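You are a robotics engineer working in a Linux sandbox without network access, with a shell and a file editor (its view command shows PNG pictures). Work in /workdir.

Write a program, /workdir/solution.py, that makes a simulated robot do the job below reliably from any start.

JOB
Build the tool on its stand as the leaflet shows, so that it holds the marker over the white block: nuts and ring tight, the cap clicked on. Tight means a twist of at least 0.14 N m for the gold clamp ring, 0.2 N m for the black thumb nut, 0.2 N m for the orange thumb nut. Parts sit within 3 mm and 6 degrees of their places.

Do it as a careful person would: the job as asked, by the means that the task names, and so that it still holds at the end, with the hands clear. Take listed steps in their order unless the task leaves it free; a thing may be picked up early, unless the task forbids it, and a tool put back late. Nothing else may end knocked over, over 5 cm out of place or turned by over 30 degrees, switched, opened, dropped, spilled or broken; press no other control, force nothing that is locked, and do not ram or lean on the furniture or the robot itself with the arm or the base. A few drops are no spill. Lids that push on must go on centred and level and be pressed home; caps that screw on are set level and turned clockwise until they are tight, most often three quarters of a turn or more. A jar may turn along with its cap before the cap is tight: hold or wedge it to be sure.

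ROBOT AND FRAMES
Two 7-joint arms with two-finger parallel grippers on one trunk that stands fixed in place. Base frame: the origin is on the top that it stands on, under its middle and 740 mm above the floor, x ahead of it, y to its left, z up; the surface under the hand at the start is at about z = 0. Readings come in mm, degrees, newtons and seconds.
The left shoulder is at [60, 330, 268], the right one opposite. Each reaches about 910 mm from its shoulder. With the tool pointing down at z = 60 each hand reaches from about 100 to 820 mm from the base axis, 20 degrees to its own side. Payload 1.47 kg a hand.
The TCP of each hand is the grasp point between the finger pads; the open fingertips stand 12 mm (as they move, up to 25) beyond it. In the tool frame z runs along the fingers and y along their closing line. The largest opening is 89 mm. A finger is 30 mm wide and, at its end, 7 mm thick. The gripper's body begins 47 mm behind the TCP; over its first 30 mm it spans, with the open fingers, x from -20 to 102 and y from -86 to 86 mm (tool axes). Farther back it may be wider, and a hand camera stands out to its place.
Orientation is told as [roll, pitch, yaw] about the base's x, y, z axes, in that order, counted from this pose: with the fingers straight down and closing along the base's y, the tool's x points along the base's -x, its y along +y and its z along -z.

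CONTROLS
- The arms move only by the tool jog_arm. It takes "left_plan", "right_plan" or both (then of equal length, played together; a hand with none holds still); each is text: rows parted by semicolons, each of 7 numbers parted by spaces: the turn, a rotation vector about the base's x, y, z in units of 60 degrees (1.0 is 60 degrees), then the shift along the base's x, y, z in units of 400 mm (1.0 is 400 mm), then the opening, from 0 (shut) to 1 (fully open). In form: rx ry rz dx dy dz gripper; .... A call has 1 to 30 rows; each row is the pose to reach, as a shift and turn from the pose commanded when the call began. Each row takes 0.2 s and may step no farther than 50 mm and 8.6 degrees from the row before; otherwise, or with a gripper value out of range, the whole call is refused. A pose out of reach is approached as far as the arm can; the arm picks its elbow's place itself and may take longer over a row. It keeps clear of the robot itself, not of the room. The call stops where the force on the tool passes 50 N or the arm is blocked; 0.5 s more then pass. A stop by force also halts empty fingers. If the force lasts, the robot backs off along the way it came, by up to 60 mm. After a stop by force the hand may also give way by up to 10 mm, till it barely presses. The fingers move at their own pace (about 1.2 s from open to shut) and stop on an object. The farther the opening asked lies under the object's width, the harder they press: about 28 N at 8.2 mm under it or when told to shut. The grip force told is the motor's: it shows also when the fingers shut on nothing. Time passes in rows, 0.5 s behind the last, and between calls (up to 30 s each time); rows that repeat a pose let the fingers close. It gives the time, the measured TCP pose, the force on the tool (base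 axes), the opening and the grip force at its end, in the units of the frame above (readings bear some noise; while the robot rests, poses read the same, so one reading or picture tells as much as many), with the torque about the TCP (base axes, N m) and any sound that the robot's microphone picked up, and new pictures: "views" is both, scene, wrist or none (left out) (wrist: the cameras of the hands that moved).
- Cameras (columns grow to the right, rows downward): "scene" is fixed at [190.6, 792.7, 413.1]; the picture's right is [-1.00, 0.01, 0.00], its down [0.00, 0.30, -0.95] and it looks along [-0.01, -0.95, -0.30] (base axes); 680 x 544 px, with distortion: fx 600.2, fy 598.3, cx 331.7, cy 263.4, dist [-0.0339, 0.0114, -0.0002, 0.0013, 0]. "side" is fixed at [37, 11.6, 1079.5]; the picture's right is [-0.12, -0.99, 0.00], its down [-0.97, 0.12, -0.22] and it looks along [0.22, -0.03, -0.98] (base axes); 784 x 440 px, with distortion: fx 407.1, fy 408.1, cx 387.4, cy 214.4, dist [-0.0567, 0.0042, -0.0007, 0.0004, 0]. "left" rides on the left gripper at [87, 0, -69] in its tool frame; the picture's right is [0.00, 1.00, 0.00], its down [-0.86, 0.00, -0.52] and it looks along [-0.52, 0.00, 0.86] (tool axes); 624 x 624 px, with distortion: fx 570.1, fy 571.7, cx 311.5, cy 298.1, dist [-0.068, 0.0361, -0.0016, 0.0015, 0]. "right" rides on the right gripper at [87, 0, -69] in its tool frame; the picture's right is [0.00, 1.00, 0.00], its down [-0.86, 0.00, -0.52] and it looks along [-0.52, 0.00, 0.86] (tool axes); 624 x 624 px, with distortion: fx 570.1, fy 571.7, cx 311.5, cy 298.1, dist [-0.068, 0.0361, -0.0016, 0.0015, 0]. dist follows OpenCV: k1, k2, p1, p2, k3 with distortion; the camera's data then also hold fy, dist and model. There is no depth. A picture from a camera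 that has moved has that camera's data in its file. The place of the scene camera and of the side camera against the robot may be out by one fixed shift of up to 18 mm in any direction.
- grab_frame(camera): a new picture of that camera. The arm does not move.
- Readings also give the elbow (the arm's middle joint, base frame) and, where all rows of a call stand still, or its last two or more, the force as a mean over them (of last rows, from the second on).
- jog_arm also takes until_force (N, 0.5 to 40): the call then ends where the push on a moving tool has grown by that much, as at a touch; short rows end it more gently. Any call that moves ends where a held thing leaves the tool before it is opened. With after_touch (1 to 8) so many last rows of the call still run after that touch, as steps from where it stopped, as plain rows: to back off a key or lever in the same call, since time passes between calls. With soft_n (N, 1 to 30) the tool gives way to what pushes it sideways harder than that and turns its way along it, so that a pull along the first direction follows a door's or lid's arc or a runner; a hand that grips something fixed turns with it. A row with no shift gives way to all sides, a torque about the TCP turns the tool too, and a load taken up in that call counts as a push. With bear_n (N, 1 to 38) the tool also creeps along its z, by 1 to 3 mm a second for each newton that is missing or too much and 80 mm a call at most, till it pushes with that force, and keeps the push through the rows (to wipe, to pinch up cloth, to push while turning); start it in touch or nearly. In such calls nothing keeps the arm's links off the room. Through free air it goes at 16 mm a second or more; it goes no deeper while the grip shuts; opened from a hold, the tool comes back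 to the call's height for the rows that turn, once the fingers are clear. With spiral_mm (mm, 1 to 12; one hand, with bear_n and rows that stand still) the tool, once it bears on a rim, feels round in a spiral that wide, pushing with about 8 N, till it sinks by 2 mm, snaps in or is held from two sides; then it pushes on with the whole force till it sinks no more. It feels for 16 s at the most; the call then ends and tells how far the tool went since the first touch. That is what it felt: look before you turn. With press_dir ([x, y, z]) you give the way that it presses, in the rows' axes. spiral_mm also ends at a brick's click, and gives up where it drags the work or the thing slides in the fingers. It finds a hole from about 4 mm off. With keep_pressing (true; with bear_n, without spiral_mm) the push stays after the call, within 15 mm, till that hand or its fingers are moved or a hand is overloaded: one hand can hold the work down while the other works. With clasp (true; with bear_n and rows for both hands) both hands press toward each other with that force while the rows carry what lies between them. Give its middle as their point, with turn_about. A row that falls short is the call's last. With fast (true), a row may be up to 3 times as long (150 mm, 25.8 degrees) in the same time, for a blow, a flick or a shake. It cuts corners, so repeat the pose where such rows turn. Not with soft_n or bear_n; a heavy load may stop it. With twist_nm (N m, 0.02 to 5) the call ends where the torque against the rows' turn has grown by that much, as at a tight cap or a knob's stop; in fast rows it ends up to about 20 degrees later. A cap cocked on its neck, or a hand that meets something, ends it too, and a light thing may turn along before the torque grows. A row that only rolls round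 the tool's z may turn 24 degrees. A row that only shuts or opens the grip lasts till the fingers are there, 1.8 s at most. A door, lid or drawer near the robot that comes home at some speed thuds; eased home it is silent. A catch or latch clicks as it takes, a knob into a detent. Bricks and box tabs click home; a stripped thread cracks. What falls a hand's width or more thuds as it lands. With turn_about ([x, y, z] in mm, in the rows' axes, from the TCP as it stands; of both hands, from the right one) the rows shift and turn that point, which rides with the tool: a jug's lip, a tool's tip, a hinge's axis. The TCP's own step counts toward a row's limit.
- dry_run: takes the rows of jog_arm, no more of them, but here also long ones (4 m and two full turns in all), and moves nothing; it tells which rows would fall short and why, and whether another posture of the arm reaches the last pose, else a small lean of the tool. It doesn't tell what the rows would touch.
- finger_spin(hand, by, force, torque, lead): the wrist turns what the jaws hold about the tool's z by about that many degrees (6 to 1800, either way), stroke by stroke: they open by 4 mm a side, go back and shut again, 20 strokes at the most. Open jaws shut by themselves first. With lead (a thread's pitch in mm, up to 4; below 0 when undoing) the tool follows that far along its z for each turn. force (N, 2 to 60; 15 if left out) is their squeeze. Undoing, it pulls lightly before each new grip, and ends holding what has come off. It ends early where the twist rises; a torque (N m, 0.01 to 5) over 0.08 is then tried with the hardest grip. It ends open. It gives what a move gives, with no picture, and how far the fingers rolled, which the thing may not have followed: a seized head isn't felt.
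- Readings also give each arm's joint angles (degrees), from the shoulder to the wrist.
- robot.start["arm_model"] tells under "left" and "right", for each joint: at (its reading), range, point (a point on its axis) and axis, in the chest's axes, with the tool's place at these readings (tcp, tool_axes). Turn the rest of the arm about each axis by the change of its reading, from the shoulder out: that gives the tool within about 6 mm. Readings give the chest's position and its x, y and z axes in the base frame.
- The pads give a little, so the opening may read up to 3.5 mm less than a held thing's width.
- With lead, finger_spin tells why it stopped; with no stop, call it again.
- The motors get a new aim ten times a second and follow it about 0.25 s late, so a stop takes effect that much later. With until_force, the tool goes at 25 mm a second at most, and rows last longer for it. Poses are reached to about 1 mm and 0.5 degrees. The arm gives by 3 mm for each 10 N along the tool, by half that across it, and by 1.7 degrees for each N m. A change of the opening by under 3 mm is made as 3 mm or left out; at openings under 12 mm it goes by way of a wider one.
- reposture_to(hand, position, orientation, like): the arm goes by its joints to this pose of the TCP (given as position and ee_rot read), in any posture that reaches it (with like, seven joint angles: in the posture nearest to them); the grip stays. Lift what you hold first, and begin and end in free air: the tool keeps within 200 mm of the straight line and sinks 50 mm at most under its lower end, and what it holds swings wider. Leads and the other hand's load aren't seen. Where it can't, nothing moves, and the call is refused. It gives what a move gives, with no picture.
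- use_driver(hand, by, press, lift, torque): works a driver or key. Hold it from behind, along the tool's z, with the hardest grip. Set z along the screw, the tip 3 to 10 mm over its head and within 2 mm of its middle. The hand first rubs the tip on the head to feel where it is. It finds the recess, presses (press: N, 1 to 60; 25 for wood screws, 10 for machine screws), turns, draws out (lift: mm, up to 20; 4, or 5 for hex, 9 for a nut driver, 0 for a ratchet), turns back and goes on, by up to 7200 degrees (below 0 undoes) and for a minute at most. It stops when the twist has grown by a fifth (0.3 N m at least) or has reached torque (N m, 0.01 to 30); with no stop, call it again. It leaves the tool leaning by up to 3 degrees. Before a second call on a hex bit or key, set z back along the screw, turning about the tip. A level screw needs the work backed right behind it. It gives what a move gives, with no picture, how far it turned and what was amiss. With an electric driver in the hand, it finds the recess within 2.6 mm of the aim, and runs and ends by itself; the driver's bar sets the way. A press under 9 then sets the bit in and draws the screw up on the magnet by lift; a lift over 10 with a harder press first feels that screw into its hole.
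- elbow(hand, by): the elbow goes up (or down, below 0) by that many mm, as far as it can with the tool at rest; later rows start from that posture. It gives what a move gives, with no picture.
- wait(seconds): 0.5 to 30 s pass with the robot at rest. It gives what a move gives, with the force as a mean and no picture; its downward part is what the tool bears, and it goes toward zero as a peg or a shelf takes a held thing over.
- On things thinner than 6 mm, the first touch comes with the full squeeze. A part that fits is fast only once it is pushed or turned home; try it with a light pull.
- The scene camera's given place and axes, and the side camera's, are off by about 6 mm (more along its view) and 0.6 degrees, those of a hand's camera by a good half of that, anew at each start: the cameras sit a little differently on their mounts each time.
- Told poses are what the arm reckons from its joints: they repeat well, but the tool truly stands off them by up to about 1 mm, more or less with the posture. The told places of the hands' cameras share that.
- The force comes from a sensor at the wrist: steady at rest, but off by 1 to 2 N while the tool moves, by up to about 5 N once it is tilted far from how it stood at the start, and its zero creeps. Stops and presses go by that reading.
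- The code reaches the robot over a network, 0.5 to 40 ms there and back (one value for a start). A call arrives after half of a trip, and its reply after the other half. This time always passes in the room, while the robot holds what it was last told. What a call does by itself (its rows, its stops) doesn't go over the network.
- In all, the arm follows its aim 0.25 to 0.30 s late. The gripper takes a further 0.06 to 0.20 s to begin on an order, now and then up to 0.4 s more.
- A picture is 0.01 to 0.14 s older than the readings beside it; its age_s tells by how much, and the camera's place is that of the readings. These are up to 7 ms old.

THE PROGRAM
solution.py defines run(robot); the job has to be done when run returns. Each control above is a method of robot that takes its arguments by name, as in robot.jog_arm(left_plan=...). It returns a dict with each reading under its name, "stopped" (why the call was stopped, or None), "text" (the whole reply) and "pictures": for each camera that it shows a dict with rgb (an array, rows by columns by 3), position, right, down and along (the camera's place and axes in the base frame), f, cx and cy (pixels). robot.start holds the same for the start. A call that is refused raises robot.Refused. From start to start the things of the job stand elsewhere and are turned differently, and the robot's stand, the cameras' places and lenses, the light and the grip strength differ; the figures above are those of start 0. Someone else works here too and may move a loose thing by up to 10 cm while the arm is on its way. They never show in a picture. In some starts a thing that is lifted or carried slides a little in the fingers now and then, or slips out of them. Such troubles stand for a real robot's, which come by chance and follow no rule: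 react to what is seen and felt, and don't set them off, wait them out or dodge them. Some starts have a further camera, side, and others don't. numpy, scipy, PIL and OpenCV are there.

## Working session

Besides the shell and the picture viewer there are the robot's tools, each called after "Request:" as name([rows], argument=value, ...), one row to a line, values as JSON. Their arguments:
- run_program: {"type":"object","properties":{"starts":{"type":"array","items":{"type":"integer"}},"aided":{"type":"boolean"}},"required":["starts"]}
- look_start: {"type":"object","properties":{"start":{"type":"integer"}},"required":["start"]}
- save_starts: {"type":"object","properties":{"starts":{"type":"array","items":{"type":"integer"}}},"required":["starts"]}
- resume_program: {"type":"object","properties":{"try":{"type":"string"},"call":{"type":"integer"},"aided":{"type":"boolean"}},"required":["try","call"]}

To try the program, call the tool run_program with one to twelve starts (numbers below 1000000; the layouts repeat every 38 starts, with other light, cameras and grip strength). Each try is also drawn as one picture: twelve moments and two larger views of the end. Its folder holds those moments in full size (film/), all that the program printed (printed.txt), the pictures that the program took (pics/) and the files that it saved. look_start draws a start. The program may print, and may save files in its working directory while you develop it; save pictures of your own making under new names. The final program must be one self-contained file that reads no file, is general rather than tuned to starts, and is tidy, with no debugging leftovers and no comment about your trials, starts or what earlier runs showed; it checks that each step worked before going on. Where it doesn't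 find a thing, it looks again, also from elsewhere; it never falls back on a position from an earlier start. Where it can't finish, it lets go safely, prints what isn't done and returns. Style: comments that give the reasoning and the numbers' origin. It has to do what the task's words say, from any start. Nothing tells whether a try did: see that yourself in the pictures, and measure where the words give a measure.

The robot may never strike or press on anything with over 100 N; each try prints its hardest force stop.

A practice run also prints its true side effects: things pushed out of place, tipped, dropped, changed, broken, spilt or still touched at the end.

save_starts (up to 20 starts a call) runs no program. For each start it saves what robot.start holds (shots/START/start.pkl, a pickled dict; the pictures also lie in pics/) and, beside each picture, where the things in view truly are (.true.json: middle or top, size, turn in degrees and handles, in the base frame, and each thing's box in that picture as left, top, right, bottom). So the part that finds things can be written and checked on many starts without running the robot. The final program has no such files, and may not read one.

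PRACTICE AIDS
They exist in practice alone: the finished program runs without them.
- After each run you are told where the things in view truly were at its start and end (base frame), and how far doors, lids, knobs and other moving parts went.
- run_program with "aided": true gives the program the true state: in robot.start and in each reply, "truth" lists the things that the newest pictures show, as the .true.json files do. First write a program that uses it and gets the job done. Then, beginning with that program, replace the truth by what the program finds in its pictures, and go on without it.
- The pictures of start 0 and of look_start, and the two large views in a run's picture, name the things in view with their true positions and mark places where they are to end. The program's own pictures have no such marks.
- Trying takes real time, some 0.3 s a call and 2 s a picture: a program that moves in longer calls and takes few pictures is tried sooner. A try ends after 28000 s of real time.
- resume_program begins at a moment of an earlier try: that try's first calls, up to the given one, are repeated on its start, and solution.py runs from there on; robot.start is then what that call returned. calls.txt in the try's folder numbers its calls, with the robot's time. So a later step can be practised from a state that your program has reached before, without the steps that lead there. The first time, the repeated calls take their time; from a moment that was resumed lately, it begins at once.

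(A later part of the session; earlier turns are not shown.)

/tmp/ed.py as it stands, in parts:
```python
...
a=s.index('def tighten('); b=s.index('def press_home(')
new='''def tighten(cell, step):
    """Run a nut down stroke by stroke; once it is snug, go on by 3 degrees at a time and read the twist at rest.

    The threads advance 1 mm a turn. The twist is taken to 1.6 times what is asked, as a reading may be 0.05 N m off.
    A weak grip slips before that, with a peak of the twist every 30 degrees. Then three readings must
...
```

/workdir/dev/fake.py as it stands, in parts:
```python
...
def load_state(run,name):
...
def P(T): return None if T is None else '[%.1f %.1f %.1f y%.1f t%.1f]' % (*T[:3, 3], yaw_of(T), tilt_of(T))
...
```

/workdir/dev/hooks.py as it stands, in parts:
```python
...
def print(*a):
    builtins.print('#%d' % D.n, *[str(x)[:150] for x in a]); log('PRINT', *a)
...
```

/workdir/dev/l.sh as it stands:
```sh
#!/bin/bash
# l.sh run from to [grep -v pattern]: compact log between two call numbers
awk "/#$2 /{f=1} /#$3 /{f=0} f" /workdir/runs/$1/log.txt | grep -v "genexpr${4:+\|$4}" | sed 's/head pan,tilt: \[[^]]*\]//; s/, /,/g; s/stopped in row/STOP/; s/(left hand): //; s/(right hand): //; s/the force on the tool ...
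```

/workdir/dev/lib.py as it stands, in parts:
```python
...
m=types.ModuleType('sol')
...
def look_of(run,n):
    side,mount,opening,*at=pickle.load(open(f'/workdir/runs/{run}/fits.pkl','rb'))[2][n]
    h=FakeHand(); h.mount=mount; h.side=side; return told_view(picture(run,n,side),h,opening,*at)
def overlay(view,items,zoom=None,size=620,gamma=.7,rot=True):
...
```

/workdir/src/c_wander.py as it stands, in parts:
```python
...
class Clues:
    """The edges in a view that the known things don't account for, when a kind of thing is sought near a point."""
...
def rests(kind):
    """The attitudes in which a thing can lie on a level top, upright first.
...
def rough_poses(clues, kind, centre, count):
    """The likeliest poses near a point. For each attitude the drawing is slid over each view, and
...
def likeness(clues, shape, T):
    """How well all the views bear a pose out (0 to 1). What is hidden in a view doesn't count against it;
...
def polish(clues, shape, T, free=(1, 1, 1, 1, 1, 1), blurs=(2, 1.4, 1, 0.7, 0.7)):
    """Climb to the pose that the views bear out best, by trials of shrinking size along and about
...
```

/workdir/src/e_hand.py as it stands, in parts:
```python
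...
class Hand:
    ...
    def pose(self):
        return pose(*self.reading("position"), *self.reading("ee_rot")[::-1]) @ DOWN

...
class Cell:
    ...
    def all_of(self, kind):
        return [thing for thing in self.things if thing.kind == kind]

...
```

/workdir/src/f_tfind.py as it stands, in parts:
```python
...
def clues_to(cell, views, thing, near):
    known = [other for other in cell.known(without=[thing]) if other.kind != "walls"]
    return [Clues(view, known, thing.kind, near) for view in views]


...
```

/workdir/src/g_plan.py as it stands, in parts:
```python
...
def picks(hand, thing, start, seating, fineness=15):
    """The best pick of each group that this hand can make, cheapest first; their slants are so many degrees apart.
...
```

Request:
run_program(starts=[17,5,28])

```text
start 17: the program ran to its end; ended at 1672 s after 582 calls; force stops 0; side effects: none; picture: runs/043_start17/film.png
truly, at the start (base frame, mm): block mount middle [292.0, -181.0, 17.0], turned -114.0 degrees; white sample block middle [164.0, 45.0, 21.0], turned 23.0 degrees; profile post middle [375.0, 295.0, 38.0], turned -175.0 degrees; profile post middle [456.0, 414.0, 38.0], turned -170.0 degrees; tool body middle [273.0, 329.0, 54.0], turned -121.0 degrees; guide rod middle [397.0, -130.0, 52.0], turned -92.0 degrees; coil spring middle [396.0, -204.0, 37.0], turned -92.0 degrees; guide rod middle [395.0, -170.0, 52.0], turned -92.0 degrees; coil spring middle [395.0, -239.0, 37.0], turned -92.0 degrees; marker carriage middle [438.0, 76.0, 18.0], turned 7.0 degrees; green spring plate middle [211.0, -444.0, 6.0], turned 16.0 degrees; tracing marker middle [392.0, -314.0, 84.0], turned -92.0 degrees; black thumb nut middle [380.0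, 402.0, 8.0], turned 118.0 degrees; black thumb nut middle [410.0, -9.0, 8.0], turned -98.0 degrees; orange thumb nut middle [363.0, 495.0, 8.0], turned 92.0 degrees; gold clamp ring middle [145.0, -226.0, 8.0], turned 39.0 degrees
truly, at the end (base frame, mm): block mount middle [332.0, -294.0, 17.0], turned 126.0 degrees; white sample block middle [419.0, 106.0, 21.0], turned 88.0 degrees; profile post middle [375.0, 295.0, 38.0], turned -175.0 degrees; profile post middle [456.0, 414.0, 38.0], turned -170.0 degrees; tool body middle [431.0, 171.0, 86.0], turned 0.0 degrees; guide rod middle [397.0, -130.0, 52.0], turned -92.0 degrees; coil spring middle [396.0, -204.0, 37.0], turned -92.0 degrees; guide rod middle [397.0, -169.0, 52.0], turned -92.0 degrees; coil spring middle [395.0, -239.0, 37.0], turned -92.0 degrees; marker carriage middle [307.0, -396.0, 18.0], turned -60.0 degrees; green spring plate middle [211.0, -444.0, 6.0], turned 16.0 degrees; tracing marker middle [393.0, -314.0, 84.0], turned -92.0 degrees; black thumb nut middle [380.0, 402.0, 8.0], turned 118.0 degrees; black thumb nut middle [410.0, -9.0, 8.0], turned -98.0 degrees; orange thumb nut middle [363.0, 495.0, 8.0], turned 92.0 degrees; gold clamp ring middle [145.0, -226.0, 8.0], turned 39.0 degrees
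#57 toppling carriage off 29 [527.2 -231.5 60.0 y82.3 t62.1] [ 1. -0.  0.]
#65 found carriage [530.5 -247.3 36.5 y87.8 t90.0]
#93 found carriage [306.6 -396.2 0.0 y-59.6 t0.0]
#110 RIGHTED carriage [306.8 -396.0 0.0 y-59.7 t0.0]
#127 toppling body off 7 [413.2 166.0 124.4 y7.3 t94.4] [ 0.05  0.98 -0.18]
#202 the body can't be found
#274 the body can't be found
#348 the body can't be found
#422 the body can't be found
#441 toppling block off 5 [528.9 -227.3 117.9 y-138.7 t102.0] [ 0.97  0.   -0.25]
#452 found block [543.3 -286.8 40.4 y-5.7 t175.6]
#487 found block [208.8 473.0 43.6 y117.6 t104.3]
#514 found block [419.0 105.4 0.0 y87.3 t0.0]
#534 RIGHTED block [418.3 105.4 -0.0 y88.1 t0.0]
#547 reposture_to was refused: it found no way there; nothing moved; trying a higher way
#552 toppling mount off 3 [276.2 -229.8 80.3 y115.9 t99.2] [ 0.96 -0.19 -0.22]
#561 found mount [330.8 -294.2 0.0 y128.0 t0.0]
#580 RIGHTED mount [332.9 -293.6 -0.0 y126.1 t0.0]

start 5: the program ran to its end; ended at 1057 s after 509 calls; force stops 0; side effects: none; picture: runs/043_start5/film.png
truly, at the start (base frame, mm): block mount middle [301.0, -388.0, 17.0], turned -68.0 degrees; white sample block middle [410.0, -519.0, 21.0], turned -76.0 degrees; profile post middle [295.0, 245.0, 38.0], turned 55.0 degrees; profile post middle [459.0, -104.0, 38.0], turned 1.0 degrees; tool body middle [134.0, 147.0, 54.0], turned -73.0 degrees; guide rod middle [424.0, -238.0, 52.0], turned -88.0 degrees; coil spring middle [428.0, -312.0, 37.0], turned -88.0 degrees; guide rod middle [426.0, -278.0, 52.0], turned -88.0 degrees; coil spring middle [430.0, -347.0, 37.0], turned -88.0 degrees; marker carriage middle [430.0, -7.0, 18.0], turned -170.0 degrees; green spring plate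 middle [442.0, -167.0, 6.0], turned 118.0 degrees; tracing marker middle [432.0, -422.0, 84.0], turned -88.0 degrees; black thumb nut middle [471.0, 119.0, 8.0], turned 31.0 degrees; black thumb nut middle [336.0, 152.0, 8.0], turned 108.0 degrees; orange thumb nut middle [457.0, 227.0, 8.0], turned -93.0 degrees; gold clamp ring middle [191.0, -489.0, 8.0], turned 120.0 degrees
truly, at the end (base frame, mm): block mount middle [300.0, -454.0, 17.0], turned -43.0 degrees; white sample block middle [380.0, 220.0, 21.0], turned -89.0 degrees; profile post middle [295.0, 245.0, 38.0], turned 55.0 degrees; profile post middle [459.0, -104.0, 38.0], turned 1.0 degrees; tool body middle [374.0, 312.0, 54.0], turned 173.0 degrees; guide rod middle [424.0, -238.0, 52.0], turned -88.0 degrees; coil spring middle [428.0, -312.0, 37.0], turned -88.0 degrees; guide rod middle [424.0, -280.0, 51.0], turned -73.0 degrees; coil spring middle [429.0, -347.0, 37.0], turned -88.0 degrees; marker carriage middle [434.0, 16.0, 18.0], turned 75.0 degrees; green spring plate middle [442.0, -167.0, 6.0], turned 118.0 degrees; tracing marker middle [432.0, -422.0, 84.0], turned -88.0 degrees; black thumb nut middle [471.0, 119.0, 8.0], turned 31.0 degrees; black thumb nut middle [336.0, 152.0, 8.0], turned 108.0 degrees; orange thumb nut middle [457.0, 227.0, 8.0], turned -93.0 degrees; gold clamp ring middle [191.0, -489.0, 8.0], turned 120.0 degrees
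#60 toppling carriage off 54 [383.5 341.9 169.1 y-67.5 t133.2] [ 0.12 -0.   -0.99]
#82 found carriage [261.7 381.0 36.5 y91.5 t90.0]
#109 found carriage [384.8 346.0 34.0 y-60.1 t172.9]
#120 the carriage slipped out of the fingers
#130 found carriage [408.7 306.3 34.0 y-69.5 t172.9]
#158 found carriage [389.4 370.7 36.5 y88.6 t90.0]
#191 found carriage [447.7 8.4 0.0 y60.4 t0.0]
#204 the carriage slipped out of the fingers
#213 found carriage [433.8 16.2 0.0 y74.9 t0.0]
#233 RIGHTED carriage [433.6 15.4 -0.0 y75.0 t0.0]
#252 toppling body off 6 [377.8 326.8 135.9 y-178.4 t100.9] [ 0.05 -0.98 -0.18]
#261 found body [372.1 312.5 0.0 y172.9 t0.0]
#278 RIGHTED body [372.7 313.1 -0.0 y173.0 t0.0]
#295 toppling block off 15 [508.3 -209.2 92.6 y-143.5 t75.5] [-0. -1.  0.]
#304 found block [510.7 -324.4 39.7 y-134.1 t172.5]
#333 found block [530.6 -243.9 43.6 y120.0 t104.3]
#364 found block [379.5 220.4 0.0 y-89.5 t0.0]
#384 RIGHTED block [380.0 219.9 -0.0 y-90.0 t0.0]
#399 reposture_to was refused: it found no way there; nothing moved; trying a higher way
#404 toppling mount off 0 [259.3 -336.3 175.3 y92.2 t146.6] [-0.55  0.   -0.83]
#414 found mount [261.5 -359.8 33.2 y-72.8 t180.0]
#423 the mount is not where it was
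#434 found mount [239.3 -428.6 33.2 y-120.1 t180.0]
#463 found mount [261.1 -330.2 28.8 y-2.7 t102.7]
#491 found mount [299.5 -452.8 0.0 y-42.9 t0.0]
#508 RIGHTED mount [299.3 -452.4 -0.0 y-43.2 t0.0]

start 28: the program ran to its end; ended at 644 s after 302 calls; force stops 0; side effects: none; picture: runs/043_start28/film.png
truly, at the start (base frame, mm): block mount middle [428.0, 159.0, 17.0], turned -7.0 degrees; white sample block middle [164.0, -44.0, 21.0], turned 163.0 degrees; profile post middle [375.0, 435.0, 38.0], turned -50.0 degrees; profile post middle [294.0, 397.0, 38.0], turned -55.0 degrees; tool body middle [176.0, 594.0, 54.0], turned -169.0 degrees; guide rod middle [436.0, 5.0, 52.0], turned -92.0 degrees; coil spring middle [436.0, -69.0, 37.0], turned -92.0 degrees; guide rod middle [435.0, -35.0, 52.0], turned -92.0 degrees; coil spring middle [435.0, -104.0, 37.0], turned -92.0 degrees; marker carriage middle [305.0, -207.0, 18.0], turned 111.0 degrees; green spring plate middle [273.0, -89.0, 6.0], turned -82.0 degrees; tracing marker middle [433.0, -179.0, 84.0], turned -92.0 degrees; black thumb nut middle [457.0, 403.0, 8.0], turned 91.0 degrees; black thumb nut middle [437.0, 89.0, 8.0], turned 110.0 degrees; orange thumb nut middle [184.0, 129.0, 8.0], turned -139.0 degrees; gold clamp ring middle [246.0, -360.0, 8.0], turned 123.0 degrees
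truly, at the end (base frame, mm): block mount middle [379.0, 160.0, 17.0], turned -20.0 degrees; white sample block middle [469.0, 371.0, 21.0], turned -120.0 degrees; profile post middle [375.0, 435.0, 38.0], turned -50.0 degrees; profile post middle [294.0, 397.0, 38.0], turned -55.0 degrees; tool body middle [220.0, 555.0, 54.0], turned -149.0 degrees; guide rod middle [436.0, 5.0, 52.0], turned -92.0 degrees; coil spring middle [436.0, -69.0, 37.0], turned -92.0 degrees; guide rod middle [435.0, -35.0, 52.0], turned -92.0 degrees; coil spring middle [435.0, -104.0, 37.0], turned -92.0 degrees; marker carriage middle [401.0, 571.0, 18.0], turned 90.0 degrees; green spring plate middle [273.0, -89.0, 6.0], turned -82.0 degrees; tracing marker middle [433.0, -179.0, 84.0], turned -92.0 degrees; black thumb nut middle [431.0, 412.0, 8.0], turned 62.0 degrees; black thumb nut middle [437.0, 89.0, 8.0], turned 110.0 degrees; orange thumb nut middle [184.0, 129.0, 8.0], turned -139.0 degrees; gold clamp ring middle [246.0, -360.0, 8.0], turned 123.0 degrees
#57 reposture_to was refused: it found no way there; nothing moved; trying a higher way
#59 reposture_to was refused: it found no way there; nothing moved; trying a higher way
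#65 toppling carriage off 27 [344.2 -294.5 198.7 y132.6 t146.1] [ 0.12 -0.   -0.99]
#75 found carriage [377.3 -304.8 36.5 y-76.7 t90.0]
#107 found carriage [400.1 570.7 -0.0 y89.8 t0.0]
#124 RIGHTED carriage [400.7 571.6 -0.0 y89.9 t0.0]
#137 reposture_to was refused: it found no way there; nothing moved; trying a higher way
#139 reposture_to was refused: it found no way there; nothing moved; trying a higher way
#146 toppling body off 8 [131.7 515.1 120.1 y-112.7 t94.3] [ 0.05 -0.98 -0.18]
#155 found body [142.3 510.8 0.0 y-108.5 t0.0]
#190 RIGHTED body [220.5 555.2 0.0 y-149.8 t0.0]
#206 the left hand did not get through: out of reach; trying a higher way
#206 no clear way for the left hand
#212 toppling block off 58 [433.1 312.3 105.2 y34.5 t109.5] [-0.    0.28 -0.96]
#221 found block [468.4 370.6 0.0 y-120.2 t0.0]
#238 RIGHTED block [468.1 369.5 -0.0 y-120.9 t0.0]
#249 no clear way for the left hand
#251 reposture_to was refused: it found no way there; nothing moved; trying a higher way
#256 toppling mount off 26 [440.6 165.6 178.2 y150.7 t146.4] [ 0.55 -0.   -0.83]
#266 found mount [380.0 158.5 23.9 y67.3 t177.2]
#270 the mount is not where it was
#280 found mount [376.7 159.3 5.6 y-19.3 t12.4]
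#300 RIGHTED mount [380.3 159.0 0.0 y-19.2 t0.0]
```

```bash
cd /workdir; Q=1 W=200 dev/l.sh 043_start17 127 150 | cut -c1-200 | head -40; ls runs/043_start17/pics | sed -n '20,32p'; python - <<'EOF'
import cv2,glob,numpy as np
f=sorted(glob.glob('/workdir/runs/043_start17/pics/*.png'))
g=[x for x in f if 130<=int(x.split('/')[-1].split('_')[0])<=140][:3]; print(g)
cv2.imwrite('/workdir/view/a.png',np.hstack([cv2.resize(cv2.imread(x),(450,450)) for x in g]))
EOF
```

```text
  #127 t283/307 jog l 3  [433.7,119.7,122.1] [-97.0,3.1,157.4] F [0.0,-0.2,-1.9] w 18.0 27.5 q 75,51,-17,101,-51,106,62
PRINT toppling body off 7 [413.2 166.0 124.4 y7.3 t94.4] [ 0.05  0.98 -0.18]
  #128 t285/308 jog l 2  [433.2,120.1,121.8] [-96.9,3.3,157.5] F [0.4,0.1,-1.5] w 88.8 0.1 q 75,51,-17,101,-51,106,62
  #129 t286/310 jog l 5  [433.0,119.9,202.5] [-96.9,3.2,157.5] F [0.0,-0.1,-0.4] w 88.8 0.1 q 76,40,-19,105,-55,110,57
 > find body
  #130 t288/312 jog l 2  [433.0,119.8,211.5] [-96.9,3.2,157.5] F [0.1,-0.1,-0.4] w 88.8 0.0 q 77,39,-19,106,-56,110,56
  #131 t293/315 rep l 1  [341.5,113.4,214.2] [0.1,0.0,0.2] F [0.3,-0.3,-0.3] w 88.8 0.0 q 39,-21,-1,140,-0,61,-142
  #132 look left
  #133 t298/320 rep l 1  [420.3,192.9,214.5] [-0.1,0.0,-90.0] F [0.1,-0.3,-0.2] w 88.4 0.1 q 20,-15,1,135,0,60,110
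  #134 look left
  #135 t302/324 rep l 1  [459.6,45.1,214.5] [-0.2,0.0,119.8] F [0.2,-0.4,0.0] w 88.8 0.1 q 31,5,5,114,-1,62,-24
  #136 look left
    leads [(0.26,[440.0,174.0,45.0],3),(0.2,[440.0,359.0,5.0],1),(0.19,[360.0,144.0,16.0],3),(0.18,[405.0,179.0,28.0],3),(0.18,[355.0,179.0,5.0],3),(0.18,[405.0,144.0,28.0],3)]
    best_pose body [440.28 173.9   45.  ] 0.15 [453.3 165.2 26.0 y2.4 t13.2]
    best_pose body [360.28 143.9   16.  ] 0.15 [417.7 157.3 6.4 y-2.9 t9.5]
    best_pose body [405.28 178.9   28.  ] 0.17 [450.3 163.1 33.5 y2.1 t15.9]
    best_pose body [405.28 143.9   28.  ] 0.17 [443.4 164.1 29.8 y1.5 t17.7]
  #137 t322/353 rep l 1  [371.5,319.2,209.8] [-0.2,-0.1,30.2] F [0.2,-0.5,-0.2] w 88.8 0.1 q 2,-31,0,148,0,62,-148
  #138 look left
  #139 t325/356 rep l 1  [479.7,290.4,209.8] [0.0,0.2,119.9] F [0.0,-0.2,-0.1] w 88.4 0.0 q 2,-8,3,129,1,59,-55
  #140 look left
  #141 t329/359 rep l 1  [400.8,426.7,209.4] [-0.1,-0.1,-60.1] F [0.0,-0.3,-0.5] w 88.4 0.1 q -17,-21,1,141,0,60,104
  #142 look left
    leads [(0.24,[400.0,179.0,16.0],3),(0.19,[435.0,184.0,45.0],2),(0.18,[455.0,119.0,5.0],1),(0.15,[420.0,149.0,5.0],1),(0.09,[420.0,114.0,5.0],1),(0.09,[420.0,254.0,100.0],2)]
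  #143 t336/365 rep l 1  [321.0,178.6,220.5] [0.2,0.0,-0.1] F [0.0,-0.2,-0.3] w 88.8 0.0 q 32,-33,-2,148,-1,65,-149
  #144 look left
  #145 t338/368 rep l 1  [400.1,100.3,220.8] [0.0,-0.1,90.1] F [0.2,-0.2,-0.2] w 88.4 0.0 q 32,-11,2,130,0,61,-56
  #146 look left
  #147 t342/371 rep l 1  [400.7,257.7,220.5] [0.0,-0.1,-89.9] F [0.1,-0.4,-0.3] w 88.8 0.0 q 12,-23,-0,141,0,62,102
  #148 look left
    leads [(0.24,[435.0,174.0,45.0],3),(0.2,[360.0,144.0,16.0],3),(0.19,[365.0,179.0,16.0],3),(0.19,[400.0,184.0,28.0],3),(0.19,[395.0,144.0,28.0],3),(0.16,[470.0,164.0,70.0],2)]
    best_pose body [435.28 173.9   45.  ] 0.16 [451.7 167.5 29.6 y4.1 t16.1]
    best_pose body [360.28 143.9   16.  ] 0.14 [415.1 155.3 7.0 y-4.5 t13.3]
    best_pose body [365.28 178.9   16.  ] 0.14 [424.4 161.5 13.5 y0.3 t8.1]
    best_pose body [400.28 183.9   28.  ] 0.16 [451.9 168.3 28.6 y4.5 t15.4]
    best_pose body [395.28 143.9   28.  ] 0.15 [453.3 163.2 24.0 y0.7 t12.2]
    best_pose body [470.28 163.9   70.  ] 0.16 [451.8 167.2 29.8 y3.7 t16.0]
  #149 t372/423 rep l 1  [435.2,104.6,249.7] [-0.1,-0.1,89.7] F [0.1,-0.3,-0.3] w 88.4 0.0 q 34,-7,-3,121,-1,66,-59
023_right.png
026_right.json
026_right.png
029_right.json
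029_right.png
033_right.json
033_right.png
042_left.json
042_left.png
045_left.json
045_left.png
053_right.json
053_right.png
['/workdir/runs/043_start17/pics/131_right.png']
```

```bash
cd /workdir/dev; grep -n "def picture" -A12 lib.py; python - <<'EOF'
from lib import *
cv2.imwrite('/workdir/view/a.png',np.hstack([overlay(look_of('043_start17',n),[],size=450) for n in (132,134,136)]))
EOF
```

```text
37:def picture(run,n,side):
38-    looks=pickle.load(open(f'/workdir/runs/{run}/fits.pkl','rb'))[1]
39-    f=sorted(glob.glob(f'/workdir/runs/{run}/pics/*.json'),key=lambda f:int(os.path.basename(f).split('_')[0]))[looks.index(n)-len(looks)][:-5]
40-    p=json.load(open(f+'.json')); p['rgb']=cv2.imread(f+'.png')[:,:,::-1].copy(); return p
41-def view_of(run,f):
42-    v=look_of(run,f['n']); v.hand.mount=f['mount']; return v
```

View /workdir/view/a.png

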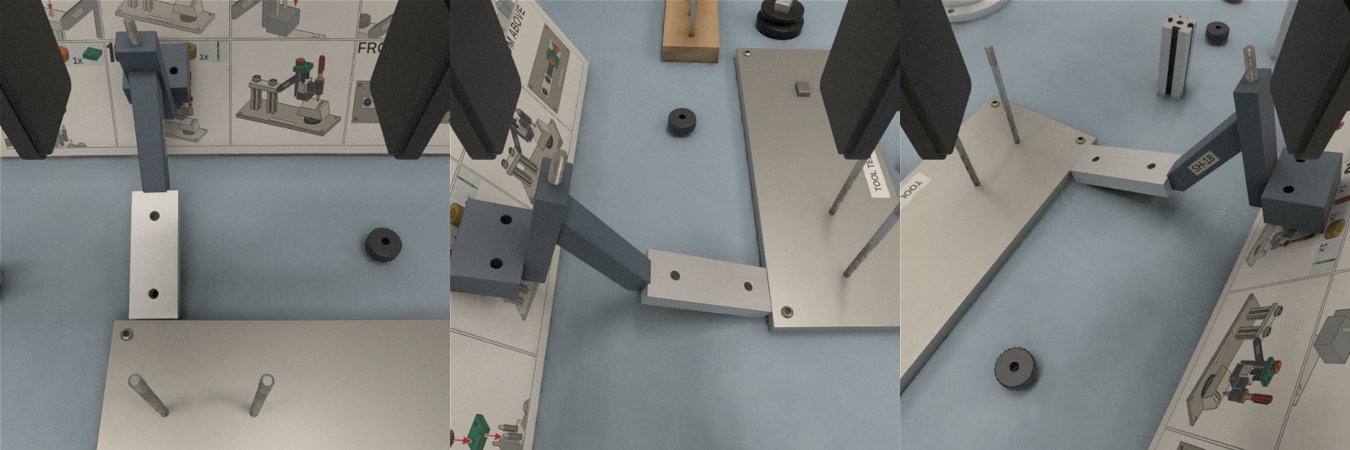

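```bash
cd /workdir/dev; cat > t46.py <<'EOF'
from fake import *
run='043_start17'; cell,steps=load_state(run,'find129')
views=[look_of(run,k) for k in (132,134,136)]; thing=cell.all_of('body')[0]; c=np.array([440,174,45.]); shape=thing.shape
def att(kind,step):
    leans=[pose(pitch=l)@pose(yaw=w) for w in range(0,360,90) for l in (12,24)]
    return [pose(yaw=y)@a for a in rests(kind)+leans for y in np.arange(0,360,step)]
for name in ('asis','lean','lean+noeasel'):
    if name=='lean': m.attitudes=att
    known=[t for t in cell.known(without=[thing]) if t.kind!='walls' and not (t.kind=='easel' and 'noeasel' in name)]
    clues=[Clues(v,known,'body',c) for v in views]
    found=sorted((polish(clues,shape,T) for T in rough_poses(clues,'body',c,8)),key=lambda f:-f[0])
    print(name,[(round(s,2),P(T)) for s,T in found[:3]])
T=found[0][1]; thing.pose=T; thing.lost=False
clues=clues_to(cell,views,thing,c); print(likeness(clues,shape,T))
for h in cell.hands: print([(round(p.cost,1),p.width,p.pitch) for p in picks(h,thing,T,False)])
EOF
timeout 550 python t46.py
```

```text
asis [(0.15, '[453.4 165.2 26.0 y2.3 t13.2]'), (0.13, '[410.6 152.5 4.2 y-8.3 t11.5]'), (0.11, '[442.6 165.4 15.5 y137.8 t102.1]')]
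lean [(0.15, '[453.4 165.2 26.0 y2.3 t13.2]'), (0.13, '[410.6 152.5 4.2 y-8.3 t11.5]'), (0.13, '[379.8 151.7 40.1 y5.2 t25.4]')]
lean+noeasel [(0.72, '[450.7 163.5 36.9 y1.1 t21.0]'), (0.19, '[447.0 166.6 23.6 y6.7 t3.6]'), (0.19, '[456.3 196.8 14.9 y-0.3 t100.4]')]
0.307636062448313
[(np.float64(2.1), 17.7, np.int64(0)), (np.float64(2.1), 17.7, np.int64(0)), (np.float64(2.2), 13.7, np.int64(0)), (np.float64(2.2), 13.7, np.int64(0)), (np.float64(3.8), 13.7, np.int64(-15)), (np.float64(3.8), 13.7, np.int64(15)), (np.float64(4.6), 13.7, np.int64(-15)), (np.float64(4.8), 13.7, np.int64(15)), (np.float64(6.6), 13.7, np.int64(-30)), (np.float64(6.8), 13.7, np.int64(30)), (np.float64(6.8), 13.7, np.int64(-30)), (np.float64(7.0), 13.7, np.int64(30)), (np.float64(7.2), 13.7, np.int64(-40)), (np.float64(7.4), 17.7, np.int64(15)), (np.float64(8.0), 13.7, np.int64(45)), (np.float64(9.0), 13.7, np.int64(-40)), (np.float64(9.1), 13.7, np.int64(45)), (np.float64(16.1), 17.7, np.int64(-15))]
[(np.float64(0.2), 17.7, np.int64(0)), (np.float64(0.2), 17.7, np.int64(0)), (np.float64(2.3), 13.7, np.int64(0)), (np.float64(2.4), 13.7, np.int64(0)), (np.float64(3.3), 17.7, np.int64(15)), (np.float64(3.6), 13.7, np.int64(15)), (np.float64(3.6), 13.7, np.int64(-15)), (np.float64(3.8), 13.7, np.int64(-15)), (np.float64(3.9), 13.7, np.int64(15)), (np.float64(8.5), 13.7, np.int64(30)), (np.float64(8.6), 13.7, np.int64(-30)), (np.float64(12.0), 17.7, np.int64(-15)), (np.float64(12.8), 13.7, np.int64(45)), (np.float64(13.5), 13.7, np.int64(-40))]
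```

```bash
cd /workdir && wc -l src/* && cat src/c_wander.py
```

```text
   131 src/a_head.py
   360 src/b_shapes.py
   356 src/c_vision.py
   199 src/c_wander.py
   109 src/d_arm.py
   392 src/e_hand.py
   224 src/f_survey.py
   135 src/f_tfind.py
   294 src/g_plan.py
   379 src/h_job.py
   123 src/i_run.py
  2702 total


# ---------------------------------------------------------------- things in any pose

class Clues:
    """The edges in a view that the known things don't account for, when a kind of thing is sought near a point."""

    def __init__(self, view, known, kind, near):
        self.view, self.kind, self.blurs = view, kind, {}
        self.mask = view.open_mask.copy()
        for thing in known:
            # A part may lie on the stand or the rack, so their tops are left open.
            flat = thing.kind in ("stand", "rack")
            for skin in thing.shape.skins[flat:]:
                self.cover(carry(thing.pose, skin))
            if flat:
                pixels, depth = view.project(carry(thing.pose, thing.shape.rows[:, :3]))
                for pixel, far in zip(pixels[depth > 40], depth[depth > 40]):
                    cv2.circle(self.mask, pixel.astype(int), int(2.8 * view.focal[0] / far) + 1, 0, -1)
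        self.field = (view.gold_field(4.5 * self.scale(near)) if kind == "spring" else view.field) * self.mask

    def cover(self, points):
        pixels, depth = self.view.project(points)
        if (depth > 40).sum() > 2:
            outline = cv2.convexHull(pixels[depth > 40].astype(np.int32))
            cv2.fillConvexPoly(self.mask, outline, 0)
            cv2.polylines(self.mask, [outline], True, 0, 9)

    def scale(self, point):
        """Pixels to the millimetre at a point."""
        return self.view.focal[0] / max(self.view.project(point)[1], 40)

    def at(self, image, points):
        """An image's values at the points; 0 outside the picture."""
        pixels = self.view.project(points)[0]
        column, row = pixels.clip(0, self.view.size - 1).astype(int).T
        return image[row, column] * self.view.inside(pixels)

    def blurred(self, pixels):
        """The field spread by so many pixels, as two channels; a clear edge keeps the length 1."""
        key = round(max(pixels, 1) * 2) / 2
        if key not in self.blurs:
            field = cv2.GaussianBlur(np.dstack([self.field.real, self.field.imag]), (0, 0), key) * (0.5 + key)
            self.blurs[key] = (field / np.maximum(norm(field), 1)[..., None]).astype(np.float32)
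        return self.blurs[key]

    def strangeness(self, points):
        """How much unexplained edge lies within 5 mm or so of each point, at half its worth where
        the colour is wrong; and whether the view shows the point."""
        spread = 5 * self.view.focal[0] / self.view.eye[2]
        tint = coloured_like(self.view, self.kind, self.view.smooth) * self.mask
        edges, tint, free = (self.at(cv2.GaussianBlur(image.astype(np.float32), (0, 0), spread), points)
                             for image in (np.abs(self.field), tint, self.mask))
        return edges / (free + 0.1) * np.minimum(0.5 + 3 * tint, 1) * (free > 0.3), free > 0.3

    def drawing(self, shape, T):
        """The shape's edges that face this view at the pose T: points (own frame), and strokes that add up to 1."""
        eye = carry(inverse(T), self.view.eye)
        points = shape.outline(eye)
        keep = ~blocked(shape.solids, points, eye)
        world = carry(T, points[keep])
        step = self.view.project(world + shape.edges[keep, 3:6] @ T[:3, :3].T)[0] - self.view.project(world)[0]
        weight = shape.edges[keep, 7] * norm(step) + 1e-9
        return points[keep], -np.exp(2j * np.arctan2(step[:, 1], step[:, 0])) * weight / weight.sum()

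    def agreement(self, drawing, poses, blur):
        """How well the picture bears a drawing out (0 to 1) at each of some nearly equal poses."""
        points, strokes = drawing
        world = points @ poses[:, :3, :3].swapaxes(1, 2) + poses[:, None, :3, 3]
        field = cv2.remap(self.blurred(blur * self.scale(world[0, 0])), self.view.project(world)[0].astype(np.float32),
                          None, cv2.INTER_LINEAR)
        return field[..., 0] @ strokes.real + field[..., 1] @ strokes.imag


LONG = ("post", "rod", "spring", "marker", "cap")
DISCS = ("black nut", "orange nut", "ring")
EITHER_END = ("post", "rod", "spring")


@functools.cache
def rests(kind):
    """The attitudes in which a thing can lie on a level top, upright first.

    A broad one lies on any face of its hull that has the middle of its mass over it, and not high over it.
    """
    if kind in LONG + DISCS:
        return [pose(pitch=pitch) for pitch in (0, 90, 180, 270)]
    corners, found = SHAPES[kind].corners, [pose()]
    faces = faces_of(np.concatenate(corners))
    centre = np.average([c.mean(0) for c in corners], 0, [ConvexHull(c).volume for c in corners])
    for height, x, y, z in sorted((-face @ np.r_[centre, 1], *-face[:3]) for face in faces):
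        stable = height < 45 and (faces @ np.r_[centre - height * np.array([x, y, z]), 1]).max() < 0.05
        # The plate is the same either way up.
        if stable and all(rest[2, :3] @ (x, y, abs(z) if kind == "plate" else z) < 0.87 for rest in found):
            found.append(pose(pitch=np.degrees(np.arccos(z))) @ pose(yaw=np.degrees(np.arctan2(y, -x))))
    return found


def nearest_rest(kind, T):
    attitude = max(rests(kind), key=lambda attitude: attitude[2] @ T[2])
    return pose(yaw=yaw_of(T @ attitude.T)) @ attitude


def attitudes(kind, step):
    """The ways in which a fallen thing may be turned, about a step (degrees) apart.

    Long and round things may point anywhere; the broad ones come to rest on a face, or lean on an edge of their base.
    """
    if kind not in LONG + DISCS:
        leans = [pose(pitch=12) @ pose(yaw=way) for way in range(0, 360, 90)]
        return [pose(yaw=yaw) @ attitude for attitude in rests(kind) + leans for yaw in np.arange(0, 360, step)]
    found = [pose(yaw=yaw) for yaw in range(15, 90, 15) if kind == "post"]
    for tilt in np.linspace(0, 180, 2 * round(90 / step) + 1):
        if tilt < 90.1 or kind not in EITHER_END:
            count = max(round(360 * np.sin(np.radians(tilt)) / step), 1)
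            found += [pose(yaw=360 * k / count, pitch=tilt) for k in range(count)]
    return found


def centred(shape, T, point):
    """T moved so that the shape's middle is at the point."""
    return shifted(T, *(point - carry(T, shape.middle)))


def rough_poses(clues, kind, centre, count):
    """The likeliest poses near a point. For each attitude the drawing is slid over each view, and
    the scores are added up over a grid in space."""
    shape = SHAPES[kind]
    cell = max(1.0, shape.radius / 25)
    reach = int(min(shape.radius + 15, 55) / cell)
    size = fft.next_fast_len(2 * (reach + int(shape.radius / cell) + 2))
    across, up = np.arange(-reach, reach + 1) * cell, np.arange(max(centre[2] - 35, 2), centre[2] + 45, cell)
    grid = np.stack(np.meshgrid(centre[0] + across, centre[1] + across, up), -1).reshape(-1, 3)
    plans = []
    for clue in clues:
        middle, pitch = clue.view.project(centre)[0], cell * clue.scale(centre)
        axis = (np.arange(size) - size // 2) * pitch
        pixels = (np.dstack(np.meshgrid(axis, axis)) + middle).astype(np.float32)
        field = cv2.remap(clue.blurred(0.9 * pitch), pixels, None, cv2.INTER_LINEAR)
        column, row = ((clue.view.project(grid)[0] - middle) / pitch + size // 2).round().clip(0, size - 1).astype(int).T
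        plans.append((clue, middle, pitch, fft.fft2(field[..., 0] + 1j * field[..., 1]), row * size + column))
    found = []
    for attitude in attitudes(kind, np.degrees(3.2 * cell / shape.radius)):
        T, total = centred(shape, attitude, centre), 0
        for clue, middle, pitch, spectrum, index in plans:
            points, strokes = clue.drawing(shape, T)
            column, row = ((clue.view.project(carry(T, points))[0] - middle) / pitch).round().astype(int).T
            stamp = np.zeros((size, size), np.complex64)
            np.add.at(stamp, (row % size, column % size), strokes)
            total = total + fft.ifft2(spectrum * fft.fft2(stamp).conj()).real.ravel()[index]
        total[grid[:, 2] < centre[2] - carry(T, shape.skin)[:, 2].min() - 2 * cell] = -1     # sunk into the table
        found.append((total.max(), centred(shape, T, grid[total.argmax()])))
    kept = []
    for _, T in sorted(found, key=lambda f: -f[0]):
        if len(kept) < count and not any(alike(T, other, 8 + shape.radius / 3, 20) for other in kept):
            kept.append(T)
    return kept


def likeness(clues, shape, T):
    """How well all the views bear a pose out (0 to 1). What is hidden in a view doesn't count against it;
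    the square roots make a match in one view alone count for little."""
    roots = shown = 0
    for clue in clues:
        points, strokes = drawing = clue.drawing(shape, T)
        share = np.abs(strokes) @ clue.at(clue.mask, carry(T, points))
        roots += np.sqrt(share * max(clue.agreement(drawing, T[None], 0.7)[0], 0))
        shown += share
    return float(roots / max(shown, 0.7 * len(clues))) ** 2


def polish(clues, shape, T, free=(1, 1, 1, 1, 1, 1), blurs=(2, 1.4, 1, 0.7, 0.7)):
    """Climb to the pose that the views bear out best, by trials of shrinking size along and about
    the free ones of the base's axes. Returns its likeness and the pose."""
    trials = np.random.default_rng(0)
    for blur in blurs:
        drawings = [clue.drawing(shape, T) for clue in clues]
        for size in (1.0, 0.5, 0.25):
            twists = trials.normal(size=(120, 6)) * (trials.random((120, 6)) < 0.6) * size * blur * free
            twists[0] = 0
            poses = np.tile(T, (120, 1, 1))
            poses[:, :3, :3] = Rotation.from_rotvec(twists[:, 3:] / shape.radius).as_matrix() @ T[:3, :3]
            poses[:, :3, 3] = carry(T, shape.middle) + twists[:, :3] - poses[:, :3, :3] @ shape.middle
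            T = poses[sum(clue.agreement(drawing, poses, blur) for clue, drawing in zip(clues, drawings)).argmax()]
    return likeness(clues, shape, T), T


def best_pose(clues, kind, centre):
    """The pose near a point that fits a thing of this kind best, with its likeness.

    A broad thing looks much alike either way up, but then the wrong way is a few degrees off a stable rest.
    """
    def merit(score, T):
        off = np.degrees(np.arccos(min(nearest_rest(kind, T)[2] @ T[2], 1)))
        return score * (1 if kind in LONG + DISCS else 1 - min(off, 8) / 70)

    found = [polish(clues, SHAPES[kind], T) for T in rough_poses(clues, kind, centre, 8)]
    return max((f for f in found if any(right_colour(clue.view, kind, f[1]) for clue in clues)),
               key=lambda f: merit(*f), default=(0.0, None))
```

```bash
cd /workdir && cat src/f_tfind.py && cat dev/t46.py && cat dev/t41.py
```

```text
# ---------------------------------------------------------------- things that have moved

FLAT = (1, 1, 0, 0, 0, 1)       # the freedoms of a thing that lies on a level top
STANDING = (1, 1, 0, 0, 0, 0)   # and of a round one that stands there
ROUND = DISCS + ("rod", "spring", "marker", "cap")


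def clues_to(cell, views, thing, near):
    known = [other for other in cell.known(without=[thing]) if other.kind != "walls"]
    return [Clues(view, known, thing.kind, near) for view in views]


def least_likeness(kind):
    """Chance matches reach 0.2, and 0.3 for the two plain lines of a rod; a spring's outline is ragged."""
    return {"rod": 0.36, "spring": 0.22}.get(kind, 0.35)


def leads(cell, clues, near):
    """The places at which the views show something unexplained, likeliest first, each with its number of views."""
    across = np.arange(-260, 261, 5)
    heights = (5, 16, 28, 45, 70, 100) if len(clues) > 1 else (8,)
    grid = np.stack(np.meshgrid(near[0] + across, near[1] + across, heights), -1).reshape(-1, 3)
    grid = grid[cell.on_bench(grid)]
    strangeness, shown = np.array([clue.strangeness(grid) for clue in clues]).swapaxes(0, 1)
    views = shown.sum(0)
    # What only one view shows is taken to lie on the table.
    merit = (np.sqrt(strangeness).sum(0) / (views + 0.3)) ** 2 * ((views > 1) | (grid[:, 2] < 10))
    found = []
    while merit.max(initial=0) > 0.08 and len(found) < 6:
        best = merit.argmax()
        found.append((merit[best], grid[best], views[best]))
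        merit[norm(grid[:, :2] - grid[best, :2]) < 35] = 0
    return found


def slots_near(cell, kind, point, distance):
    """The poses in which this kind of part stands in the rack, as far as they are near a point in plan."""
    slots = [cell.all_of("rack")[0].pose @ pose(x, 0, z) for other, x, z in IN_RACK if other == kind]
    return [slot for slot in slots if norm(slot[:2, 3] - point[:2]) < distance]


def slot_of(cell, kind, T):
    """The slot of the rack that holds a part with this pose, or None."""
    ends = [T, T @ pose(z=2 * SHAPES[kind].middle[2], pitch=180)][:1 + (kind in EITHER_END)]
    return next((slot for end in ends for slot in slots_near(cell, kind, end[:3, 3], 8)
                 if tilt_of(end) < 25 and end[2, 3] < slot[2, 3] + 40), None)


def settle(cell, clues, thing, T):
    """Note a pose that was found. Most fallen parts are back in the rack, or lie flat or stand upright on
    the table, the stand or the rack; that fixes their pose better than pictures do."""
    kind, shape, rack = thing.kind, thing.shape, cell.all_of("rack")[0]
    middle = carry(T, shape.middle)
    if kind in EITHER_END and T[2, 2] < 0:
        T = centred(shape, T @ pose(pitch=180), middle)
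    if kind in ROUND:
        T = centred(shape, pose(yaw=np.degrees(np.arctan2(T[1, 2], T[0, 2])), pitch=tilt_of(T)), middle)
    rest = slot = slot_of(cell, kind, T)
    if slot is None:
        rest = centred(shape, nearest_rest(kind, T), middle)
        low = carry(rest, shape.skin)[:, 2].min()
        rest = shifted(rest, z=min((0, PLATE_TOP, 20), key=lambda level: abs(level - low)) - low)
    rest_score, rest = polish(clues, shape, rest, FLAT, (1.4, 1, 0.7))
    T = rest if abs(tilt_of(T) - tilt_of(rest)) < 15 and rest_score > 0.85 * likeness(clues, shape, T) else T
    if kind == "block" and tilt_of(T) < 25 and sum(striped_end(clue.view, T) for clue in clues) < 0:
        T = T @ pose(yaw=180)
    thing.pose, thing.base, thing.lost = T, None if slot is None else rack, False


def find(cell, thing):
    """Find a part that has fallen or was moved: look round where it was last, follow up whatever
    looks strange, and go over the whole bench from there outward."""
    last = np.r_[thing.middle[:2], 10]
    spots = np.array([(x, y, 10) for x in range(60, 700, 190) for y in range(-900, 901, 200)], float)
    spots = spots[cell.on_bench(spots)]
    queue = [(1.0, last, 3)] + [(0.12 - norm(spot - last) / 5000, spot, 1) for spot in spots if norm(spot - last) > 110]
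    checked, visits = [], 0
    while queue and visits < 12:
        _, point, count = queue.pop(int(np.argmax([merit for merit, _, _ in queue])))
        if any(norm(point[:2] - other[:2]) < 35 for other in checked):
            continue
        visits += count > 1
        views = look_round(cell.hands, point, count)
        if not views:
            continue
        clues = clues_to(cell, views, thing, point)
        matches = []
        homes = [(1, carry(slot, thing.shape.middle), len(views)) for slot in slots_near(cell, thing.kind, point, 75)]
        for merit, lead, shown in homes + leads(cell, clues, point):
            # Three views with the part well inside them give its pose; any other lead needs its own looks.
            if shown > 1 and norm(lead[:2] - point[:2]) < 75:
                score, T = best_pose(clues, thing.kind, lead)
                # The rack hides half of what stands in it, and a match just there is hardly chance.
                matches.append((score + 0.12 * (T is not None and slot_of(cell, thing.kind, T) is not None), T))
                if matches[-1][0] > 0.55:
                    break
            else:
                queue.append((merit, lead, 3))
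        score, T = max(matches, key=lambda match: match[0], default=(0.0, None))
        if score > least_likeness(thing.kind):
            settle(cell, clues, thing, T)
            return
        checked += [point] * (count > 1)
    raise Trouble(f"the {thing.kind} can't be found")


def relocate(cell, view, thing, least):
    """Measure a loose thing again from close by. With less support than the least, it counts as lost."""
    others, before = cell.solids(without=[thing]), thing.pose
    upright = tilt_of(before) < 1
    if thing.base:      # the rack shows better than the thin, shiny things in it
        rack = thing.base
        T, support = fit(view, rack.shape, rack.pose, reaches=(16, 10, 6, 3, 2, 2), others=cell.solids(without=[rack]))
        if support > 0.6:
            cell.move(rack, T)
        if thing.kind in ("marker", "cap") and upright:
            T, support = fit(view, thing.shape, thing.pose, (1, 1, 0.05, 1, 1, 0.01), (16, 10, 6, 3, 2, 2), others)
            thing.pose = T if support > 0.5 else thing.pose
    elif thing.kind in TOP_FACES and upright:
        T, support = fit(view, thing.shape, before, reaches=(12, 8, 5, 3, 2, 2), others=others)
        if support < 0.6 and before[2, 3] < 1:
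            support, T = max([(support, T), *search(view, thing.kind, before[:2, 3], 30, others=others)], key=lambda f: f[0])
        # A round or square part may have been measured in another of its like turns.
        period = 1e-6 if thing.kind in ROUND else {"post": 90, "mount": 180}.get(thing.kind, 360)
        thing.lost = support < least
        thing.pose = before if thing.lost else T @ pose(yaw=period * round(wrap(yaw_of(before) - yaw_of(T)) / period))
    else:
        score, T = polish(clues_to(cell, [view], thing, thing.middle), thing.shape, before,
                          STANDING if upright and thing.kind in ROUND else FLAT)
        thing.lost = score < least * least_likeness(thing.kind)
        thing.pose = before if thing.lost else T
    if thing.lost:
        raise Trouble(f"the {thing.kind} is not where it was")
from fake import *
run='043_start17'; cell,steps=load_state(run,'find129')
views=[look_of(run,k) for k in (132,134,136)]; thing=cell.all_of('body')[0]; c=np.array([440,174,45.]); shape=thing.shape
def att(kind,step):
    leans=[pose(pitch=l)@pose(yaw=w) for w in range(0,360,90) for l in (12,24)]
    return [pose(yaw=y)@a for a in rests(kind)+leans for y in np.arange(0,360,step)]
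for name in ('asis','lean','lean+noeasel'):
    if name=='lean': m.attitudes=att
    known=[t for t in cell.known(without=[thing]) if t.kind!='walls' and not (t.kind=='easel' and 'noeasel' in name)]
    clues=[Clues(v,known,'body',c) for v in views]
    found=sorted((polish(clues,shape,T) for T in rough_poses(clues,'body',c,8)),key=lambda f:-f[0])
    print(name,[(round(s,2),P(T)) for s,T in found[:3]])
T=found[0][1]; thing.pose=T; thing.lost=False
clues=clues_to(cell,views,thing,c); print(likeness(clues,shape,T))
for h in cell.hands: print([(round(p.cost,1),p.width,p.pitch) for p in picks(h,thing,T,False)])
"""re-run best_pose on logged finds of broad parts"""
from fake import *
import re,time
for k in ('mount','block','body','carriage','plate'): print(k,[r[2,:3].round(2).tolist() for r in rests(k)])
runs=sorted(glob.glob('/workdir/runs/0[34]*_start*/log.txt'))
for f in runs:
    run=f.split('/')[-2]; L=open(f).read().split('\n')
    for i,l in enumerate(L):
        mm=re.match(r' > find (%s)'%sys.argv[1],l)
        if not mm: continue
        kind=mm[1]; n=int([re.match(r'  #(\d+)',x) for x in L[:i] if re.match(r'  #(\d+)',x)][-1][1])
        j=next((j for j in range(i,len(L)) if 'FOUND' in L[j] or L[j].startswith('STEP')),None)
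        if j is None or 'FOUND' not in L[j]: continue
        bp=[x for x in L[i:j] if 'best_pose' in x]
        jj=max(k for k in range(i,j) if 'leads' in L[k]); prev=max([i]+[k for k in range(i,jj) if 'leads' in L[k]])
        looks=[int(re.match(r'  #(\d+)',x)[1]) for x in L[prev:jj] if ' look ' in x]
        best=max(bp[-3:],key=lambda x:float(re.search(r'\] (\d\.\d\d)',x)[1])); c=np.array(re.search(r'\[(.*?)\]',best)[1].split(),float)
        try: cell,steps=load_state(run,'find%d'%n); views=[look_of(run,k) for k in looks]
        except Exception as e: print(run,n,'skip',repr(e)[:60]); continue
        thing=[t for t in cell.all_of(kind)][0]; clues=clues_to(cell,views,thing,c); t0=time.time()
        found=sorted((polish(clues,SHAPES[kind],T) for T in rough_poses(clues,kind,c,8)),key=lambda f:-f[0])
        print(run,n,kind,'old',best.split(']',1)[1],'new',' '.join('%.2f/t%.0f'%(s,tilt_of(T)) for s,T in found[:5]),'%.0fs'%(time.time()-t0),flush=True)
```

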